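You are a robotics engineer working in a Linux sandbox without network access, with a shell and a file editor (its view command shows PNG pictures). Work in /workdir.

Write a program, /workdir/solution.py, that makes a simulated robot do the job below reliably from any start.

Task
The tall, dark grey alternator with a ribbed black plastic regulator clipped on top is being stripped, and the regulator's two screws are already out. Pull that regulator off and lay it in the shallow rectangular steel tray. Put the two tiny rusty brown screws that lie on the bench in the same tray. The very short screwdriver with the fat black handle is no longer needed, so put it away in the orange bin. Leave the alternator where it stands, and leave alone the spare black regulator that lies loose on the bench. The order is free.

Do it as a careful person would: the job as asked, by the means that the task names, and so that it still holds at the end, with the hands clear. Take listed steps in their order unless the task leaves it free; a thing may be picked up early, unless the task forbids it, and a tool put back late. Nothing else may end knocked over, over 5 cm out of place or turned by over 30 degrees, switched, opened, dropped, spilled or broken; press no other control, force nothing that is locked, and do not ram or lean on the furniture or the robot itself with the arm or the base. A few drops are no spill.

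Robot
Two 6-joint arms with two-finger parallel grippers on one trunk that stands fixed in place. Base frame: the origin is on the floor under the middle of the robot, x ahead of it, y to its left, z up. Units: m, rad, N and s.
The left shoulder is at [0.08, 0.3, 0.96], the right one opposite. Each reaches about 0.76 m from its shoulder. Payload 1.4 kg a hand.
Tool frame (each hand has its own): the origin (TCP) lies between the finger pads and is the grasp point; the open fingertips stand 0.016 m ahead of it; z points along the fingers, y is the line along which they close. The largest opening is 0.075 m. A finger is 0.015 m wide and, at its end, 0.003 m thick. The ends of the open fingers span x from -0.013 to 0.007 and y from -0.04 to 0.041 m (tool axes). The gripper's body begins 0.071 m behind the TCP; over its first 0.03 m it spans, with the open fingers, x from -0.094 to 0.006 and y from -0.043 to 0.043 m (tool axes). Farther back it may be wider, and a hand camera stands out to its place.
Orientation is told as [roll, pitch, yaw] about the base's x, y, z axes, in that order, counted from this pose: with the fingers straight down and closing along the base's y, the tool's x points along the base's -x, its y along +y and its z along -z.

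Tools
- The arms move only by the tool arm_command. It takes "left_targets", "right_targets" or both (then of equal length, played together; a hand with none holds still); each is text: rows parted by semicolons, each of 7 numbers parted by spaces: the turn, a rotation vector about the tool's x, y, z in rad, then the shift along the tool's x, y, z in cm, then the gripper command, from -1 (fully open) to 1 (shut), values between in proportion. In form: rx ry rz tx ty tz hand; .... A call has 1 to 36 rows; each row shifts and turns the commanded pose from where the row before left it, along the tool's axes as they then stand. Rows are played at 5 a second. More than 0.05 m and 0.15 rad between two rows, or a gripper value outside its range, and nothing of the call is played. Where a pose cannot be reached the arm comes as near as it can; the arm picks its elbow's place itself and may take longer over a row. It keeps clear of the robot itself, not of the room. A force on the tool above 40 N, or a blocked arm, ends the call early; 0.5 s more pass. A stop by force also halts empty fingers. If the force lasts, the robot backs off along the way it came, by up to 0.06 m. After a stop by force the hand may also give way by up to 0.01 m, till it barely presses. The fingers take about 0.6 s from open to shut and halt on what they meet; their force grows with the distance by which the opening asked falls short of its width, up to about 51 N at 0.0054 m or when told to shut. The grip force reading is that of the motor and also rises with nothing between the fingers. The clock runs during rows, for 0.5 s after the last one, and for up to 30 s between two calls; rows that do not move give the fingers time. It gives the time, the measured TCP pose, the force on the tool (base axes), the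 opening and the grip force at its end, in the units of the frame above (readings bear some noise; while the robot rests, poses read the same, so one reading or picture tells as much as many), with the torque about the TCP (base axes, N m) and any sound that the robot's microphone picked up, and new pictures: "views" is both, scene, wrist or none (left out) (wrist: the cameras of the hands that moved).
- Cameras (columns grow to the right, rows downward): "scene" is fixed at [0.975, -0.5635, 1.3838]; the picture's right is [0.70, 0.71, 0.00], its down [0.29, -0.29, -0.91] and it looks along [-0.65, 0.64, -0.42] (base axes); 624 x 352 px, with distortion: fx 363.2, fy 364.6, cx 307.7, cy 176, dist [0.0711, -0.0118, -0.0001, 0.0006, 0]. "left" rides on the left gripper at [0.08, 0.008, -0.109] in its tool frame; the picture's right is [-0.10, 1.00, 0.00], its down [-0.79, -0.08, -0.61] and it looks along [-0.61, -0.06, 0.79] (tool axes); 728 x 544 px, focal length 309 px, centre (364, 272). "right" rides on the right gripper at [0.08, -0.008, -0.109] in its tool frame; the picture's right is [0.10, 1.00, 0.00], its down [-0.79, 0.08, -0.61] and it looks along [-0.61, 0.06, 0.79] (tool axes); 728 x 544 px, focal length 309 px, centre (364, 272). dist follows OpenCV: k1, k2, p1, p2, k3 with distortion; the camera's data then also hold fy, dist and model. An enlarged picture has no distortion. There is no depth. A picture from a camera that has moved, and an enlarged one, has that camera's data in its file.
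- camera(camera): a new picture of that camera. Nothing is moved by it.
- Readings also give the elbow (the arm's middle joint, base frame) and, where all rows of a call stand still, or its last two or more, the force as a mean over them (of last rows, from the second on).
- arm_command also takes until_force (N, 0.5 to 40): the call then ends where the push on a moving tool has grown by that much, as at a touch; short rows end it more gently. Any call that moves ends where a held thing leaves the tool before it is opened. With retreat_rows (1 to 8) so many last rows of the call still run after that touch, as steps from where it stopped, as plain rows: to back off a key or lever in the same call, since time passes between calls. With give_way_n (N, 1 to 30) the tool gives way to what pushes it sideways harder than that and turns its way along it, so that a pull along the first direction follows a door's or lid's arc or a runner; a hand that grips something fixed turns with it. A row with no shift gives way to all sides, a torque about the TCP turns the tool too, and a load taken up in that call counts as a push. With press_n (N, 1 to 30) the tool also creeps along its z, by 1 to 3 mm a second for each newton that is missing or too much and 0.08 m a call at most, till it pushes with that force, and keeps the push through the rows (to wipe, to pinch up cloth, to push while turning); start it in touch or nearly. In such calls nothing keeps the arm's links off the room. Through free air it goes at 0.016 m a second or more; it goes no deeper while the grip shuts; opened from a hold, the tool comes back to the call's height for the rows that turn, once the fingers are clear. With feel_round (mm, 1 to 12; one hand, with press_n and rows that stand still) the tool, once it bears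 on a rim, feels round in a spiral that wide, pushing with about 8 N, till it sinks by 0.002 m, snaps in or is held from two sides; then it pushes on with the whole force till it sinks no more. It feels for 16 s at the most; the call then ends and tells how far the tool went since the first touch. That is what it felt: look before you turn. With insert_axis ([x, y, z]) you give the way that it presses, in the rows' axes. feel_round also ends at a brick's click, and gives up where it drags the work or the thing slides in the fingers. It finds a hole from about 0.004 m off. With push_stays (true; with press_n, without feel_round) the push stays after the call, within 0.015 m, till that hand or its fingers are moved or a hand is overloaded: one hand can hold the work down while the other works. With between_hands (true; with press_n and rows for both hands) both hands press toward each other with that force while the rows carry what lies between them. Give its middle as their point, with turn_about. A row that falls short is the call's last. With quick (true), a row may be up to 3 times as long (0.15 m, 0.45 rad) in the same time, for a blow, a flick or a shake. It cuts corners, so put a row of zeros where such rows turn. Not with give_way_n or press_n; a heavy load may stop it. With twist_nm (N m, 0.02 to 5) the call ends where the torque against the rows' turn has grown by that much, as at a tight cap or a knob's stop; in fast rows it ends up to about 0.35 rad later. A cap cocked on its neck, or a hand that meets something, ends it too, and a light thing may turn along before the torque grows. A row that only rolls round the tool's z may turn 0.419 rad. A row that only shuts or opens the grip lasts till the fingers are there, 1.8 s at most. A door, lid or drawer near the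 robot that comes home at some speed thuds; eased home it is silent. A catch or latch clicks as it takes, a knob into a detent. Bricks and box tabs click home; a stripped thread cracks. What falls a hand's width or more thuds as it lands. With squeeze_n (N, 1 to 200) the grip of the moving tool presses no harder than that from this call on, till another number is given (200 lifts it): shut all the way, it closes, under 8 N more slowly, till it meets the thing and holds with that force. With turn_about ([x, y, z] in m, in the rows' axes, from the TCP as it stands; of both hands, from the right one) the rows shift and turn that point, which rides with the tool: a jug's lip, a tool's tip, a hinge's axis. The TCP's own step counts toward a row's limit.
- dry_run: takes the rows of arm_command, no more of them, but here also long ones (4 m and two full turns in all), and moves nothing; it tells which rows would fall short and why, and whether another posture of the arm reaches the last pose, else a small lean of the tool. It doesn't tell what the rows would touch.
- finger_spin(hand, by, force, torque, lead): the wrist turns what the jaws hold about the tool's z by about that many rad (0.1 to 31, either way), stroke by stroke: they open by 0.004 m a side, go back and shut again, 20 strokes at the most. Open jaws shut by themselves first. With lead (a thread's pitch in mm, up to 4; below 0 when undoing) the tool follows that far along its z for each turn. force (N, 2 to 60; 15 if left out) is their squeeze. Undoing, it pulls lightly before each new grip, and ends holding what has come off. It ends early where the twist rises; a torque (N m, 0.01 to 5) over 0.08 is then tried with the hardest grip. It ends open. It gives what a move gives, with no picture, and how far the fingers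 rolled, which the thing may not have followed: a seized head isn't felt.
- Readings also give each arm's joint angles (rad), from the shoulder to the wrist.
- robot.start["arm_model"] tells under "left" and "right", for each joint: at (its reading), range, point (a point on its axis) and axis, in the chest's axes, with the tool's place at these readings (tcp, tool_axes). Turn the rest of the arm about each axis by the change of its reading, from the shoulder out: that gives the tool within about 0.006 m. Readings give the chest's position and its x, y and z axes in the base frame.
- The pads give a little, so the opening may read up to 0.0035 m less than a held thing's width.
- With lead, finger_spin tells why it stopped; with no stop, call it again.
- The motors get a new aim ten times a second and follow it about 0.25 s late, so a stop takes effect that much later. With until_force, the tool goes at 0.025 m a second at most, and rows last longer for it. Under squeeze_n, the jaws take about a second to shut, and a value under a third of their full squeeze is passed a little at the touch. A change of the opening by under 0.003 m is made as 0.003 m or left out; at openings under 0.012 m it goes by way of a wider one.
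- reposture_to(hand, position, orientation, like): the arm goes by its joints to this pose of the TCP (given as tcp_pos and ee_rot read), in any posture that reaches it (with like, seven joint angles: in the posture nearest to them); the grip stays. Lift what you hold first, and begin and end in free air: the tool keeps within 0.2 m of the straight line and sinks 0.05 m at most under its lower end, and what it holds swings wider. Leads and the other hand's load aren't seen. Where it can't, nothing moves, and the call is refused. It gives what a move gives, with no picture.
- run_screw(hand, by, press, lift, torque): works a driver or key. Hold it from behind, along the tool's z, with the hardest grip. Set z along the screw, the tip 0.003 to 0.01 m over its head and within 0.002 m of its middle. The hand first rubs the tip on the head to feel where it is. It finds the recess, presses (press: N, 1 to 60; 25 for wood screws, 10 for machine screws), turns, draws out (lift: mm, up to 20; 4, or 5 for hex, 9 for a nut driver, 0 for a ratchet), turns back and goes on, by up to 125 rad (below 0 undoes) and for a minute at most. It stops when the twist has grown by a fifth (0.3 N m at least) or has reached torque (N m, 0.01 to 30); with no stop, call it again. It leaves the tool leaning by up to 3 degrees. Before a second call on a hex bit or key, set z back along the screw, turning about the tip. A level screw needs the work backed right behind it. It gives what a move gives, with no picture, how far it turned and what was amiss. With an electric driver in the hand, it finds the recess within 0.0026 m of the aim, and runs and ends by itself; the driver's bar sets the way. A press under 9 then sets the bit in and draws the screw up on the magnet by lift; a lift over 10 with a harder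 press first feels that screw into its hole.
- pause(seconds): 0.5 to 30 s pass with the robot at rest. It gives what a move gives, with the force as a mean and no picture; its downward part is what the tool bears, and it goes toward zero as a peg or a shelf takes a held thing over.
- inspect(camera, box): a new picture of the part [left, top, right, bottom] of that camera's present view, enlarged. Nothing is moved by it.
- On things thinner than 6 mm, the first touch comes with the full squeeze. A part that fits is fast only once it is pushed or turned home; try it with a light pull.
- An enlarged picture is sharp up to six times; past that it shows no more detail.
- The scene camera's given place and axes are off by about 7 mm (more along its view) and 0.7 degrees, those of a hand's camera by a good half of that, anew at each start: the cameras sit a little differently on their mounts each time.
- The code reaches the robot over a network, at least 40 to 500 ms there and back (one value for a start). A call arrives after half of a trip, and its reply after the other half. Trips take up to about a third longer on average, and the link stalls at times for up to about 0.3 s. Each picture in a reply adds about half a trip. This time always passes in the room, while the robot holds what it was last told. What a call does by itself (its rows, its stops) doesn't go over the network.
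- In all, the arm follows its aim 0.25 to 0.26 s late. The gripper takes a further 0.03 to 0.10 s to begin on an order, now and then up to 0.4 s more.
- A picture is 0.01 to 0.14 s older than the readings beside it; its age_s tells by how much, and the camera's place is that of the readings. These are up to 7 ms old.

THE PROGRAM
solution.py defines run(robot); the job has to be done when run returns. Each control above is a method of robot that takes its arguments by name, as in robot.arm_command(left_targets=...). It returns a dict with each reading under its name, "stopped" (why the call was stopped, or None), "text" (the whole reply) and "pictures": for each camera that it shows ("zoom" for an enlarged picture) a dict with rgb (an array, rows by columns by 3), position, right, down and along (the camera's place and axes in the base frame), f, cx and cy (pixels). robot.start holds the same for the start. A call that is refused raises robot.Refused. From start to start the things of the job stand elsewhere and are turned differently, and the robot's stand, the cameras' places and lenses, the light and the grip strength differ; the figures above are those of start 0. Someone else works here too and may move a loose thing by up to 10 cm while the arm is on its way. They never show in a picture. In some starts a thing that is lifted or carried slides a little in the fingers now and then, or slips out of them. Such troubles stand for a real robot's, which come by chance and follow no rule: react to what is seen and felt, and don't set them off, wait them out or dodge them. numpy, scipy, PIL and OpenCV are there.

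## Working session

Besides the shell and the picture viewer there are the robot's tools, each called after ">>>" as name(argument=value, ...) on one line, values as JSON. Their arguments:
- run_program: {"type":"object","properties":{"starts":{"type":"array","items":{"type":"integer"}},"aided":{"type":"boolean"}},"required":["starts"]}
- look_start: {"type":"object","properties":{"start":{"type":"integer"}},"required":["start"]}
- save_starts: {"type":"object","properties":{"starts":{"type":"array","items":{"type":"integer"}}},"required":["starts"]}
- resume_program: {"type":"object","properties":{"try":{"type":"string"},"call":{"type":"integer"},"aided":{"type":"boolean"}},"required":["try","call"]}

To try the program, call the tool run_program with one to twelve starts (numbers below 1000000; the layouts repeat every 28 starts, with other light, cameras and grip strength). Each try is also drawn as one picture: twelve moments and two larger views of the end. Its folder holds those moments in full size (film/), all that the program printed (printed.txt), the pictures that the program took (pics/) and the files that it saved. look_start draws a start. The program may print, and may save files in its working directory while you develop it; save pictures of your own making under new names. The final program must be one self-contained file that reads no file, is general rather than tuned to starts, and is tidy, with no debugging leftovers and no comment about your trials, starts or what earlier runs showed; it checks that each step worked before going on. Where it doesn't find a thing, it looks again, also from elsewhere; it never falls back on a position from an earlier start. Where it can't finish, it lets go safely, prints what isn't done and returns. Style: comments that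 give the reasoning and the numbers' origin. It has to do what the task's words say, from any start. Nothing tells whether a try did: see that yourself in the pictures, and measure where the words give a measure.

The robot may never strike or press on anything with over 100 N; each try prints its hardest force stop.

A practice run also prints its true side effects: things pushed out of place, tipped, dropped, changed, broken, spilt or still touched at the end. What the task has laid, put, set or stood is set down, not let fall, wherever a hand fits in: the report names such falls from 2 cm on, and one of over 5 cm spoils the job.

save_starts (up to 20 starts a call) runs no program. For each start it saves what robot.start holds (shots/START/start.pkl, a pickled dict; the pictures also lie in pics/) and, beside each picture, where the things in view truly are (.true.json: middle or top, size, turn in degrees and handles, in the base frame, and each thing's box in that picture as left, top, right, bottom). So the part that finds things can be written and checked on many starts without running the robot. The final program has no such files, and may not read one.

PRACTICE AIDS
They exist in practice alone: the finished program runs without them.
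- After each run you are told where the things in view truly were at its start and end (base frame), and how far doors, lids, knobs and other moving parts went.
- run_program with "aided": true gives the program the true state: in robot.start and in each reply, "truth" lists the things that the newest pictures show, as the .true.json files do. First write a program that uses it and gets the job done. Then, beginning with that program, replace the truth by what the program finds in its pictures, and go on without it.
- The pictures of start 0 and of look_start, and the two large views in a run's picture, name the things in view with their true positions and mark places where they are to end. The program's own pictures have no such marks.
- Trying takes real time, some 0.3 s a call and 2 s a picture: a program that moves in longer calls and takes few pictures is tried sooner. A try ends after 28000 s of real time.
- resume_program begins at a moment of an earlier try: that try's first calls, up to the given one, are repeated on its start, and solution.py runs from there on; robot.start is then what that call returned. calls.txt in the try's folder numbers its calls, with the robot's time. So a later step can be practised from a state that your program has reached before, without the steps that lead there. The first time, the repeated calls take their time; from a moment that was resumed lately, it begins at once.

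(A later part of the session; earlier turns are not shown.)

```bash
cd /workdir && for d in runs/074_*; do echo $d; grep -h -e TROUBLE -e 'Not done' -e Stopped $d/log.txt $d/printed.txt 2>/dev/null | head; done; cat src/a_geometry.py src/b_views.py
```

```text
runs/074_start152
runs/074_start153
runs/074_start154
runs/074_start155
runs/074_start156
runs/074_start157
TROUBLE the fingers met something at the screwdriver
"""Lays the alternator's regulator and two screws in the tray, and the screwdriver in the bin.

Both hand cameras first look over the bench. The arms' readings are degrees off, so these pictures
also serve to calibrate them. Things are found by fitting their shapes to several pictures at once,
and are looked at again just before a hand goes in, as someone may have moved them. Each part is
worked in rounds of looking, gripping, carrying and laying down until it is seen in its place, so a
slip or a missed grip only costs a round.

Lengths are in metres and angles in radians, unless they are multiplied by MM or DEG. Costs are in
metres of room: a stance that costs 0.005 more than another is taken if it has 5 mm more room.
"""
import functools
import heapq
import itertools

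import cv2
import numpy as np
from scipy.optimize import least_squares
from scipy.sparse import coo_matrix
from scipy.sparse.csgraph import connected_components
from scipy.spatial.transform import Rotation

MM = 0.001
DEG = np.pi / 180
UP = np.array([0.0, 0.0, 1.0])
FINGERS_DOWN = np.diag([-1.0, 1.0, -1.0])  # the tool's axes at roll = pitch = yaw = 0


class Trouble(Exception):
    """A step did not work; the text says what was seen or felt."""


# ---------------------------------------------------------------- geometry

def turn(vector):
    return cv2.Rodrigues(np.asarray(vector, float))[0]


def turn_vector(matrix):
    return Rotation.from_matrix(matrix).as_rotvec()


def nearest_rotation(columns):
    return Rotation.from_matrix(np.array(columns, float).T).as_matrix()


def unit(vectors):
    return vectors / (np.linalg.norm(vectors, axis=-1, keepdims=True) + 1e-12)


def distance(a, b):
    return float(np.linalg.norm(np.subtract(a, b)))


def wrap(angle, period=2 * np.pi):
    return (angle + period / 2) % period - period / 2


def posed(point, yaw=0.0, pitch=0.0, roll=0.0):
    """A pose: a thing is pitched nose up, rolled about the level line ahead, and then yawed."""
    return np.array([*point[:3], yaw, pitch, roll], float)


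def tool_axes(stance):
    """A stance is the pose of the fingertips' middle. Its angles are called heading, lean and
    tilt: the fingers lean from straight down toward the heading, and close across it."""
    heading, lean, tilt = stance[3:]
    return turn([0, 0, heading]) @ turn([tilt, 0, 0]) @ turn([0, -lean, 0]) @ FINGERS_DOWN


def raised(stance, height):
    return stance + posed(height * UP)


def shifted(stance, ahead, left, up):
    return stance + posed(turn([0, 0, stance[3]]) @ (ahead, left, up))


def backed_off(stance, way):
    return stance - posed(way * tool_axes(stance)[:, 2])


def placed(points, poses):
    """Points (n, 3) of a thing at each pose of (..., 6): gives (..., n, 3)."""
    poses = np.asarray(poses, float)[..., None, :]
    xyz = list(np.asarray(points, float).reshape(-1, 3).T)
    for angle, i, j in ((poses[..., 4], 0, 2), (poses[..., 5], 1, 2), (poses[..., 3], 0, 1)):
        if angle.any():
            c, s = np.cos(angle), np.sin(angle)
            xyz[i], xyz[j] = c * xyz[i] - s * xyz[j], s * xyz[i] + c * xyz[j]
    return np.stack(np.broadcast_arrays(*xyz), -1) + poses[..., :3]


def turned(points, poses):
    return placed(points, np.multiply(poses, (0, 0, 0, 1, 1, 1)))


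def in_frame(points, pose):
    """The reverse of placed, for one level pose."""
    return (np.asarray(points) - pose[:3]) @ turn([0, 0, pose[3]])


def moved_along(pose, before, now):
    """The pose or stance that is to a thing's new pose what this one was to its old pose."""
    point = now[:3] + turn([0, 0, now[3]]) @ in_frame(pose[:3], before)
    return posed(point, pose[3] + now[3] - before[3], *pose[4:])


def grid(*axes):
    return np.array(list(itertools.product(*axes)), float)


def wedge(first, last):
    """Corners of a block between two level rectangles, each (x from, to, y from, to, z)."""
    return np.array([grid(end[:2], end[2:4], end[4:]) for end in (first, last)]).reshape(8, 3)


def filled(corners, spacing):
    """Points all over a wedge's faces."""
    block = corners.reshape(2, 2, 2, 3)
    lengths = [np.linalg.norm(np.diff(block, axis=i), axis=-1).max() for i in range(3)]
    shares = grid(*[np.linspace(0, 1, 2 + int(length / spacing)) for length in lengths])
    u, v, w = (np.c_[1 - s, s] for s in shares[(shares % 1 == 0).any(1)].T)
    return np.einsum("ni,nj,nk,ijkc->nc", u, v, w, block)


def climb(score, start, steps, rounds=4):
    """Pattern search for the top of score, which rates many candidates at once."""
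    best = np.array(start, float)
    moves = np.unique(grid(*[(-s, 0, s) for s in steps]), axis=0)
    moves = moves[np.count_nonzero(moves, axis=1) <= 2]
    for _ in range(rounds):
        for _ in range(6):
            rating = score(best + moves)
            move = moves[rating.argmax()]
            best = best + move
            if not move.any():
                break
        moves = moves / 2
    return best, float(rating.max())


class Kinematics:
    """An arm's joint chain as robot.start describes it."""

    def __init__(self, model, chest):
        self.joints = [i for i, (low, high) in enumerate(model["range"]) if high > low]
        self.home = np.array(model["at"])[self.joints]
        self.limits = np.array(model["range"])[self.joints]
        self.points = np.array(model["point"])[self.joints] + chest
        self.axes = unit(np.array(model["axis"])[self.joints])
        self.tcp = np.array(model["tcp"]) + chest
        self.tool = nearest_rotation(model["tool_axes"])
        self.shoulder = self.points[0]

    def forward(self, angles):
        """The TCP, the tool's axes, and a point and the axis of each joint."""
        axes, shift, pivots, spins = np.eye(3), np.zeros(3), [], []
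        for point, axis, change in zip(self.points, self.axes, angles - self.home):
            pivots.append(axes @ point + shift)
            spins.append(axes @ axis)
            axes = axes @ turn(axis * change)
            shift = pivots[-1] - axes @ point
        return axes @ self.tcp + shift, axes @ self.tool, np.array(pivots), np.array(spins)

    def inverse(self, position, axes, angles, zeros=0):
        """Joint angles for a pose by damped Newton steps, or None if it is out of reach. They keep
        2 degrees from the joints' limits, which lie off by the errors of the joints' zeros."""
        lever = 0.2  # about the hand's length: weighs radians against metres
        for _ in range(30):
            tcp, tool, pivots, spins = self.forward(angles)
            miss = np.r_[position - tcp, lever * turn_vector(axes @ tool.T)]
            if np.linalg.norm(miss) < 0.1 * MM:
                return angles
            jacobian = np.c_[np.cross(spins, tcp - pivots), lever * spins].T
            step = jacobian.T @ np.linalg.solve(jacobian @ jacobian.T + 2e-5 * np.eye(6), miss)
            step *= min(1, 0.4 / np.abs(step).max())  # short steps keep to the arm's posture
            angles = np.clip(angles + step - zeros, *(self.limits + [0.03, -0.03]).T) + zeros
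        return None


# ---------------------------------------------------------------- pictures

def edge_field(grey, blur):
    """Edge direction as a doubled-angle vector of length 0..1, so light-to-dark and dark-to-light
    count alike and clutter averages to zero. On the logarithm, black parts show their edges too."""
    smooth = cv2.GaussianBlur(np.log(grey + 25), (0, 0), blur)
    gx, gy = (cv2.Sobel(smooth, cv2.CV_32F, *d) * blur / 8 for d in ((1, 0), (0, 1)))
    size = np.hypot(gx, gy) + 1e-6
    weight = 1 / (size * (size + 0.06))  # half weight at a step of about 15 %
    return np.dstack([(gx * gx - gy * gy) * weight, 2 * gx * gy * weight])


def lightness(colours):
    """On the logarithm. The bin's shaded inside is not pale, but it is orange, which counts too."""
    red, green, blue = np.moveaxis(colours, -1, 0)
    return np.log(colours.mean(-1) + 1.5 * np.clip(red - blue, 0, 3 * np.abs(green - blue)) + 25)


def sample(image, pixels):
    flat = pixels.reshape(-1, 1, 2).astype(np.float32)
    parts = [cv2.remap(image, flat[i:i + 30000], None, cv2.INTER_LINEAR)  # remap's size limit
             for i in range(0, len(flat), 30000)]
    return np.concatenate(parts).reshape(pixels.shape[:-1] + image.shape[2:])


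class View:
    """A hand camera's picture and where it was taken from."""

    def __init__(self, picture, axes, place, balance=1.0):
        self.rgb = np.clip(picture["rgb"][..., :3] * balance + 0.5, 0, 255).astype(np.uint8)
        self.grey = self.rgb.mean(2, dtype=np.float32)
        self.axes, self.place, self.focal = axes, place, picture["f"]
        self.centre = np.array([picture["cx"], picture["cy"]]) - 0.5  # pixel i spans i..i+1
        self.clear = np.ones(self.grey.shape, np.float32)
        self.fields, self.backdrop = {}, None

    def covered(self, points, margin):
        """1 where a convex block in front of the camera shows; margin: 1 widens, 0 narrows it."""
        outline = cv2.convexHull(np.clip(self.pixels(points), -9999, 9999).astype(np.int32))
        mask = cv2.fillConvexPoly(np.zeros_like(self.clear), outline, 1)
        return cv2.polylines(mask, [outline], True, margin, 9)

    def light(self):
        return lightness(self.rgb.astype(np.float32))

    def pixels(self, points):
        local = np.tensordot(points - self.place, self.axes, 1)
        return local[..., :2] / np.maximum(local[..., 2:], 0.01) * self.focal + self.centre

    def rays(self, pixels):
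        flat = (np.asarray(pixels, float) - self.centre) / self.focal
        return unit(np.concatenate([flat, np.ones_like(flat[..., :1])], -1) @ self.axes.T)

    def sees(self, points):
        return sample(self.clear, self.pixels(points))

    def field(self, blur):
        if blur not in self.fields:
            self.fields[blur] = edge_field(self.grey, blur) * self.clear[..., None]
        return self.fields[blur]

    def edge_match(self, points, tangents, blur):
        """For each model point: 1 on a strong edge that runs its way, -1 on one across it."""
        pixels = self.pixels(points)
        du, dv = np.moveaxis(unit(self.pixels(points + 0.1 * MM * tangents) - pixels), -1, 0)
        field = sample(self.field(blur), pixels)
        return field[..., 0] * (dv * dv - du * du) - field[..., 1] * 2 * du * dv


class Outline:
    """Edges of a model as evenly spaced points with their directions."""

    def __init__(self, lines, spacing):
        points, tangents = [], []
        for line in map(np.array, lines):
            for a, b in zip(line[:-1], line[1:]):
                count = max(1, round(distance(a, b) / spacing))
                points += [a + (b - a) * (i + 0.5) / count for i in range(count)]
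                tangents += [unit(b - a)] * count
        self.points, self.tangents = np.array(points), np.array(tangents)

    def match(self, views, poses, blur):
        """Mean edge match of the model at each pose, over the points that the views see."""
        points, tangents = placed(self.points, poses), turned(self.tangents, poses)
        total = sum(v.edge_match(points, tangents, blur).sum(-1) for v in views)
        seen = sum(v.sees(points).sum(-1) for v in views)
        return total / np.maximum(seen, 0.7 * len(self.points))
```

```bash
cd /workdir && cat src/c_hand.py src/d_calibration.py src/e_survey.py
```

```text
# ---------------------------------------------------------------- hands

# What the motors cannot read, measured with the hand cameras: at each joint the arm sags by so
# many rad per metre of the hand's lever, and trails the motor by a little play.
SAG = np.array([0, 0.029, 0.004, 0.047, 0.013, 0.021])
PLAY = np.array([0.14, 0.04, 0.02, 0, 0.09, 0.04]) * DEG
WIDEST = 0.075
TIP = np.array([0.002, 0, 0.016])  # the fingertips' middle in tool axes
CAMERA = np.array([0.08, 0, -0.109]) - TIP
# The edges of an open finger that its camera sees, in mm along the tool's axes.
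FINGER_EDGES = [
    [(7, 38.2, 14.7), (7, 39.3, 14.7), (7, 41.4, 5), (7, 43.4, -8), (7, 47.5, -20),
     (7, 54.1, -35), (7, 60.2, -50)],
    [(-3, 37.5, 16), (-8, 36.9, 8), (-12.9, 36.5, 0), (-20.4, 36.3, -12), (-28.4, 36.4, -25)]]


def gripper_blocks(opening):
    """In tool axes: the fingers, which thicken ever faster, and the body behind them, as the task
    and the pictures give them."""
    half = opening / 2 / MM
    sections = [(back, 7, half, half + thick, z)
                for back, thick, z in ((-3, 3, 16), (-33, 11, -20), (-63, 27, -56))]
    fingers = [wedge(*pair) * [1, side, 1]
               for pair in itertools.pairwise(sections) for side in (1, -1)]
    wide = max(43, half + 29)
    body = wedge((-80, 7, -wide, wide, -56), (-94, 7, -wide, wide, -71))
    case = wedge((-94, 7, -wide, wide, -71), (-94, 7, -wide, wide, -105))
    return [part * MM for part in (*fingers, body, case)]


def gripper_points(opening):
    """The whole hand from its fingertips, with the wrist and the camera on its stalk."""
    blocks = gripper_blocks(opening) + [
        wedge((-80, 15, -45, 45, -105), (-60, 30, -45, 45, -200)) * MM,
        wedge((7, 92, -22, 22, -98), (7, 102, -22, 22, -135)) * MM]
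    return np.concatenate([filled(part, 0.007 if part[:, 2].max() > -0.05 else 0.015)
                           for part in blocks]) - TIP


class Reading:
    """One arm's readings at one moment."""

    def __init__(self, reply, side, chain, before=None):
        self.position = np.array(reply[side + "_tcp_pos"], float)
        self.axes = Rotation.from_euler("xyz", reply[side + "_ee_rot"]).as_matrix() @ FINGERS_DOWN
        self.opening = reply[side + "_opening"]
        self.force = np.array(reply[side + "_ft_force"], float)  # log(
        # The pose reads steadier than the joints do, so the angles are refined from it.
        told = np.array(reply[side + "_joint angles"], float)[chain.joints]
        refined = chain.inverse(self.position, self.axes, told)
        self.angles = told if refined is None else refined
        self.slack = np.zeros(6) if before is None else np.clip(
            before.slack - (self.angles - before.angles), -PLAY, PLAY)


class Hand:
    """An arm with its gripper and camera. Poses are true ones, as far as it is calibrated."""

    def __init__(self, robot, side):
        self.robot, self.side = robot, side
        self.chain = Kinematics(robot.start["arm_model"][side], robot.start["chest position"])
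        self.errors = np.zeros(12)  # joint zeros, the arm's foot, the camera's turn on its mount
        self.mount_shift = np.zeros(3)
        self.balance = np.ones(3)  # takes the camera's colour cast out
        self.reading = Reading(robot.start, side, self.chain)
        self.aim = self.reading.position, self.reading.axes
        self.grip = 1 - 2 * min(self.reading.opening / WIDEST, 1)
        self.home = self.load = None

    def call(self, control, **arguments):
        try:
            return getattr(self.robot, control)(**arguments)
        except self.robot.Refused as refusal:
            raise Trouble(f"{control} was refused: {refusal}") from refusal

    def bend(self, angles):
        """How far each joint truly stands from its reading, but for the play."""
        tcp, _, pivots, spins = self.chain.forward(angles)
        weight_at = (tcp + 2 * pivots[4]) / 3
        return self.errors[:6] + SAG * (np.cross(weight_at - pivots, -UP) * spins).sum(1)

    def true_pose(self, reading):
        read = self.chain.forward(reading.angles)
        true = self.chain.forward(reading.angles + self.bend(reading.angles) + reading.slack)
        return (reading.position + true[0] - read[0] + self.errors[6:9],
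                true[1] @ read[1].T @ reading.axes)

    @property
    def stance(self):
        position, axes = self.true_pose(self.reading)
        heading, tilt, nod = Rotation.from_matrix(axes @ FINGERS_DOWN).as_euler("ZXY")
        return posed(position + axes @ TIP, heading, -nod, tilt)

    def camera_pose(self, picture, reading):
        """The mount's turn is taken about the fingertips, since the camera sees where they are."""
        position, axes = self.true_pose(reading)
        given_axes, given_place = self.given_mount(picture, reading)
        twist = turn(self.errors[9:])
        place = TIP + twist @ (given_place + self.mount_shift - TIP)
        return axes @ twist @ given_axes, position + axes @ place

    @staticmethod
    def given_mount(picture, reading):
        axes = nearest_rotation([picture["right"], picture["down"], picture["along"]])
        return reading.axes.T @ axes, reading.axes.T @ (picture["position"] - reading.position)

    def view(self, picture, reading):
        view = View(picture, *self.camera_pose(picture, reading), self.balance)
        position, axes = self.true_pose(reading)
        for corners in gripper_blocks(reading.opening):
            view.clear *= 1 - view.covered(position + corners @ axes.T, 1)
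        return view

    def find_fingers(self, shots):
        """Shift the camera on its mount till the open fingers' model lies on their edges, which
        are the only ones to stay put from picture to picture."""
        lines = [np.array(line) * MM * [1, side, 1] for line in FINGER_EDGES for side in (1, -1)]
        fingers = Outline(lines, 1.5 * MM)
        views = [View(picture, *self.given_mount(picture, reading)) for picture, reading in shots]
        span = np.arange(-12, 12.1, 1.5) * MM  # three times the stated error of the mount
        trials = grid(span, span, span, [0], [0], [0])
        best = trials[fingers.match(views[:3], trials, 2).argmax()]
        best, rating = climb(lambda p: fingers.match(views, p, 1), best, posed([0.8 * MM] * 3))
        self.mount_shift = -best[:3]
        return rating

    def motor_pose(self, stance):
        """The pose as the motors would read it with the hand truly in this stance, if in reach."""
        axes = tool_axes(stance)
        angles = self.chain.inverse(stance[:3] - axes @ TIP - self.errors[6:9], axes,
                                    self.reading.angles, self.errors[:6])
        return None if angles is None else self.chain.forward(angles - self.bend(angles))[:2]

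    def reaches(self, stance, spare=0.015):
        """With length to spare, as the arm swings and misreads forces when nearly straight."""
        outward = unit(backed_off(stance, 0.2)[:3] - self.chain.shoulder)
        return all(self.motor_pose(stance + posed(way * outward)) is not None for way in (spare, 0))

    def send(self, position, axes, speed, rest=0, **options):
        """Play straight rows from the commanded pose to this one; returns the reply. A row lasts
        0.2 s and turns by two thirds of what is allowed; a call has 36 rows at most."""
        (start, now), rows = self.aim, []
        spin = turn_vector(now.T @ axes)
        count = int(np.ceil(max(distance(position, start) / (0.2 * speed),
                                np.linalg.norm(spin) / 0.1, 1)))
        count = min(count, 36 - rest)
        for _ in range(count):
            rows.append([*spin / count, *100 * now.T @ (position - start) / count, self.grip])
            now = now @ turn(spin / count)
        rows += [[0] * 6 + [self.grip]] * rest
        text = "; ".join(" ".join(f"{value:.5f}" for value in row) for row in rows)
        options = {self.side + "_targets": text, "views": "none", **options}
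        reply = self.call("arm_command", **options)
        self.reading = Reading(reply, self.side, self.chain, self.reading)
        log("STOPPED", reply["stopped"], reply["clock"]) if reply["stopped"] else None
        log("TEXT", [l for l in reply["text"].split("\n") if "reach" in l or "commanded" in l]) if "reach" in reply["text"] or "commanded" in reply["text"] else None
        # Rows go on from the commanded pose, so it is tracked as the reply tells it.
        if "on the row's line" in reply["text"]:
            along = unit(position - start)
            position = start + (self.reading.position - start) @ along * along
        elif reply["stopped"] or "out of reach" in reply["text"]:
            position, axes = self.reading.position, self.reading.axes
        self.aim = position, axes
        return reply

    def move(self, stance, speed=0.12, **options):
        target = self.motor_pose(stance)
        if target is None:
            raise Trouble(f"the {self.side} arm does not reach {np.round(stance[:3], 3)}")
        return self.send(*target, speed, **options)

    def creep(self, stance, tolerance=MM):
        """Friction leaves the arm up to 5 mm off: command it further by what is missing. The arm
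        is as stiff as 1 N a mm, so with the command 9 mm ahead at most, it meets things gently.
        Upward it takes more, as the stretched arm hangs up to 20 mm below its command."""
        still = 0
        for _ in range(7 + int(distance(stance[:3], self.stance[:3]) / 0.005)):
            before = self.stance[:3]
            miss = stance[:3] - before
            log('   creep', miss * 1e3, (self.aim[0] - self.reading.position) * 1e3, self.reading.force)
            if np.abs(miss).max() < tolerance or still == 2:
                break
            stride = miss * min(0.9, 0.007 / np.linalg.norm(miss))
            lead = self.aim[0] + stride - self.reading.position
            lead = np.clip(lead, -0.009, (0.009, 0.009, 0.02))
            self.send(self.reading.position + lead, self.aim[1], 0.025)
            still = still + 1 if distance(before, self.stance[:3]) < 0.3 * MM else 0
        return stance[:3] - self.stance[:3]

    def bear_down(self, level):
        """Command the fingertips 6 mm below this level, so that they bear on it with a few N."""
        depth = self.reading.position[2] - (self.stance[2] - level + 0.006)
        self.send(np.minimum(self.aim[0], (np.inf, np.inf, depth)), self.aim[1], 0.025)

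    def set_opening(self, opening, **options):
        self.grip = 1 - 2 * opening / WIDEST
        self.send(*self.aim, 0.03, rest=3, **options)

    def look(self):
        picture = self.call("camera", camera=self.side)["pictures"][self.side]
        return self.view(picture, self.reading)

    def zoom(self, view, point, radius):
        """An enlarged picture of what lies round a point that the last view shows."""
        middle = view.pixels(np.asarray(point, float))
        size = np.array(view.grey.shape[::-1])
        half = np.clip(view.focal * radius / distance(point, view.place), 50, 250) * size / size[1]
        middle = np.clip(middle, half, size - half)
        box = [int(edge) for edge in np.r_[middle - half, middle + half]]
        picture = self.call("inspect", camera=self.side, box=box)["pictures"]["zoom"]
        return self.view(picture, self.reading)


# ---------------------------------------------------------------- calibration

def features(view):
    """Camera rays to a picture's distinctive spots, and how each spot looks."""
    mask = cv2.erode(view.clear.astype(np.uint8), np.ones((15, 15), np.uint8))
    sift = cv2.SIFT_create(2500, contrastThreshold=0.02)
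    keys, looks = sift.detectAndCompute(view.grey.astype(np.uint8), mask)
    pixels = np.array([key.pt for key in keys]) - 0.25  # SIFT's doubled picture shifts them
    return view.rays(pixels) @ view.axes, np.sqrt(looks / looks.sum(1, keepdims=True))


def shared_spots(first, second, focal):
    """Index pairs of the spots that look alike in two pictures and fit one camera motion."""
    likeness = first[1] @ second[1].T
    rows = np.arange(len(likeness))
    two = np.argpartition(-likeness, 1, axis=1)[:, :2]
    gaps = np.sqrt(np.maximum(2 - 2 * likeness[rows[:, None], two], 0))
    sure = (gaps[:, 0] < 0.75 * gaps[:, 1]) & (likeness.argmax(0)[two[:, 0]] == rows)
    pairs = np.c_[rows, two[:, 0]][sure]
    if len(pairs) >= 20:
        a, b = first[0][pairs[:, 0]], second[0][pairs[:, 1]]
        _, fits = cv2.findEssentialMat(a[:, :2] / a[:, 2:], b[:, :2] / b[:, 2:], np.eye(3),
                                       cv2.RANSAC, 0.999, 1 / focal)
        if fits is not None and fits.sum() >= 16:
            return pairs[fits.ravel() > 0]
    return pairs[:0]


def sightings(views):
    """Every sighting of a spot that several pictures show: picture, camera ray, spot's number."""
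    spots = [features(view) for view in views]
    counts = [len(rays) for rays, _ in spots]
    first = np.r_[0, np.cumsum(counts)]
    links = np.concatenate([shared_spots(spots[i], spots[j], views[i].focal) + first[[i, j]]
                            for i, j in itertools.combinations(range(len(views)), 2)
                            if distance(views[i].place, views[j].place) < 0.35])
    graph = coo_matrix((np.ones(len(links)), links.T), shape=(first[-1],) * 2)
    spot = connected_components(graph, directed=False)[1]
    return np.repeat(np.arange(len(views)), counts), np.concatenate([s[0] for s in spots]), spot


def meeting_points(places, rays, spot):
    """For each spot, the point nearest to all its rays."""
    across = np.eye(3) - rays[:, :, None] * rays[:, None, :]
    terms = np.concatenate([across, across @ places[:, :, None]], 2).reshape(-1, 12)
    sums = np.stack([np.bincount(spot, term) for term in terms.T], 1).reshape(-1, 3, 4)
    return np.linalg.solve(sums[..., :3] + 1e-9 * np.eye(3), sums[..., 3:])[..., 0]


def on_bench(points, band):
    """The bench is the height at which most stains and other spots within reach lie."""
    near = (np.linalg.norm(points[:, :2], axis=1) < 0.85) & (np.abs(points[:, 2] - 0.8) < 0.25)
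    heights = points[near, 2]
    crowd = (np.abs(heights[:, None] - heights) < band).sum(1)
    return near & (np.abs(points[:, 2] - heights[crowd.argmax()]) < 1.5 * band)


def calibrate(hands, shots):
    """Find both arms' errors from pictures of the bench, and return the spots that lie on it.

    The readings are degrees off, but in a way that a few constants explain. These are chosen so
    that all rays to a spot meet. shots: (hand, picture, reading)."""
    views = [hand.view(picture, reading) for hand, picture, reading in shots]
    all_shot, all_rays, all_spot = sightings(views)
    # The errors' usual sizes; the wrist's pitch carries most of the stated 2 to 6 degrees.
    usual = np.tile(np.r_[np.array([1, 1, 1, 4, 1, 1]) * DEG, [0.015] * 3, [0.3 * DEG] * 3], 2)

    def reconstruct(errors, chosen):
        for hand, part in zip(hands, np.split(errors * usual, 2)):
            hand.errors = part
        axes, places = map(np.array, zip(*[h.camera_pose(p, r) for h, p, r in shots]))
        shot, spot = all_shot[chosen], np.unique(all_spot[chosen], return_inverse=True)[1]
        rays = (axes[shot] @ all_rays[chosen][:, :, None])[..., 0]
        points = meeting_points(places[shot], rays, spot)
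        return points, (unit(points[spot] - places[shot]) - rays) * views[0].focal, rays, spot

    def residuals(errors, chosen, tolerance):
        misfit = reconstruct(errors, chosen)[1].ravel() / tolerance
        # Pictures cannot tell where both arms stand as a whole; on the whole the TCPs read true.
        drift = np.mean([hand.true_pose(r)[0] - r.position for hand, _, r in shots], 0)
        return np.r_[np.sign(misfit) * np.sqrt(np.log1p(misfit ** 2)), 5 * errors, drift / MM]

    errors, several = np.zeros(24), np.flatnonzero(np.bincount(all_spot)[all_spot] > 1)
    for tolerance in (8, 2, 0.7, 0.7):  # pixels; wrong matches count ever less
        points, misses, rays, spot = reconstruct(errors, several)
        mean_ray = np.stack([np.bincount(spot, r) / np.bincount(spot) for r in rays.T], 1)
        wide = np.linalg.norm(mean_ray, axis=1) < np.cos(3.5 * DEG)  # else its depth is vague
        wrong = np.bincount(spot, np.linalg.norm(misses, axis=1) > 4 * tolerance) > 0
        good = wide & ~wrong
        if good.sum() < 150:
            raise Trouble("the hand cameras' pictures have too little in common to calibrate on")
        chosen = several[good[spot]]
        errors = least_squares(residuals, errors, args=(chosen, tolerance), max_nfev=6).x
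    points, misses, _, _ = reconstruct(errors, chosen)
    log('calibrated', len(points), '%.2f' % np.median(np.linalg.norm(misses, axis=1)))
    return points[on_bench(points, MM)]


# ---------------------------------------------------------------- survey

# Poses of the right hand as its motors read them (x, y, height over the shoulder, heading, lean)
# from which its camera covers the bench within reach; the left one's are mirrored. They differ in
# every joint, which the calibration needs, and stay above the alternator's top.
SURVEY = [(0.35, -0.30, 0.11, 0, 22), (0.44, -0.22, 0.11, -10, 32), (0.35, -0.17, 0.10, 15, 18),
          (0.46, -0.10, 0.11, 20, 36), (0.35, -0.08, 0.10, 50, 22), (0.41, -0.02, 0.11, 20, 36),
          (0.30, 0.00, 0.10, 30, 24)]


def survey(hand):
    """Pictures from all survey poses; the hand ends where it began them."""
    mirror = 1 if hand.side == "right" else -1
    shots = []
    for x, y, rise, heading, lean in SURVEY + SURVEY[:1]:
        tips = np.array([x, y * mirror, hand.chain.points[1, 2] + rise])
        axes = tool_axes(posed(tips, heading * mirror * DEG, lean * DEG))
        last = len(shots) == len(SURVEY)
        reply = hand.send(tips - axes @ TIP, axes, 0.12, rest=1, views="none" if last else "wrist")
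        if not last:
            shots.append((reply["pictures"][hand.side], hand.reading))
    return shots
```

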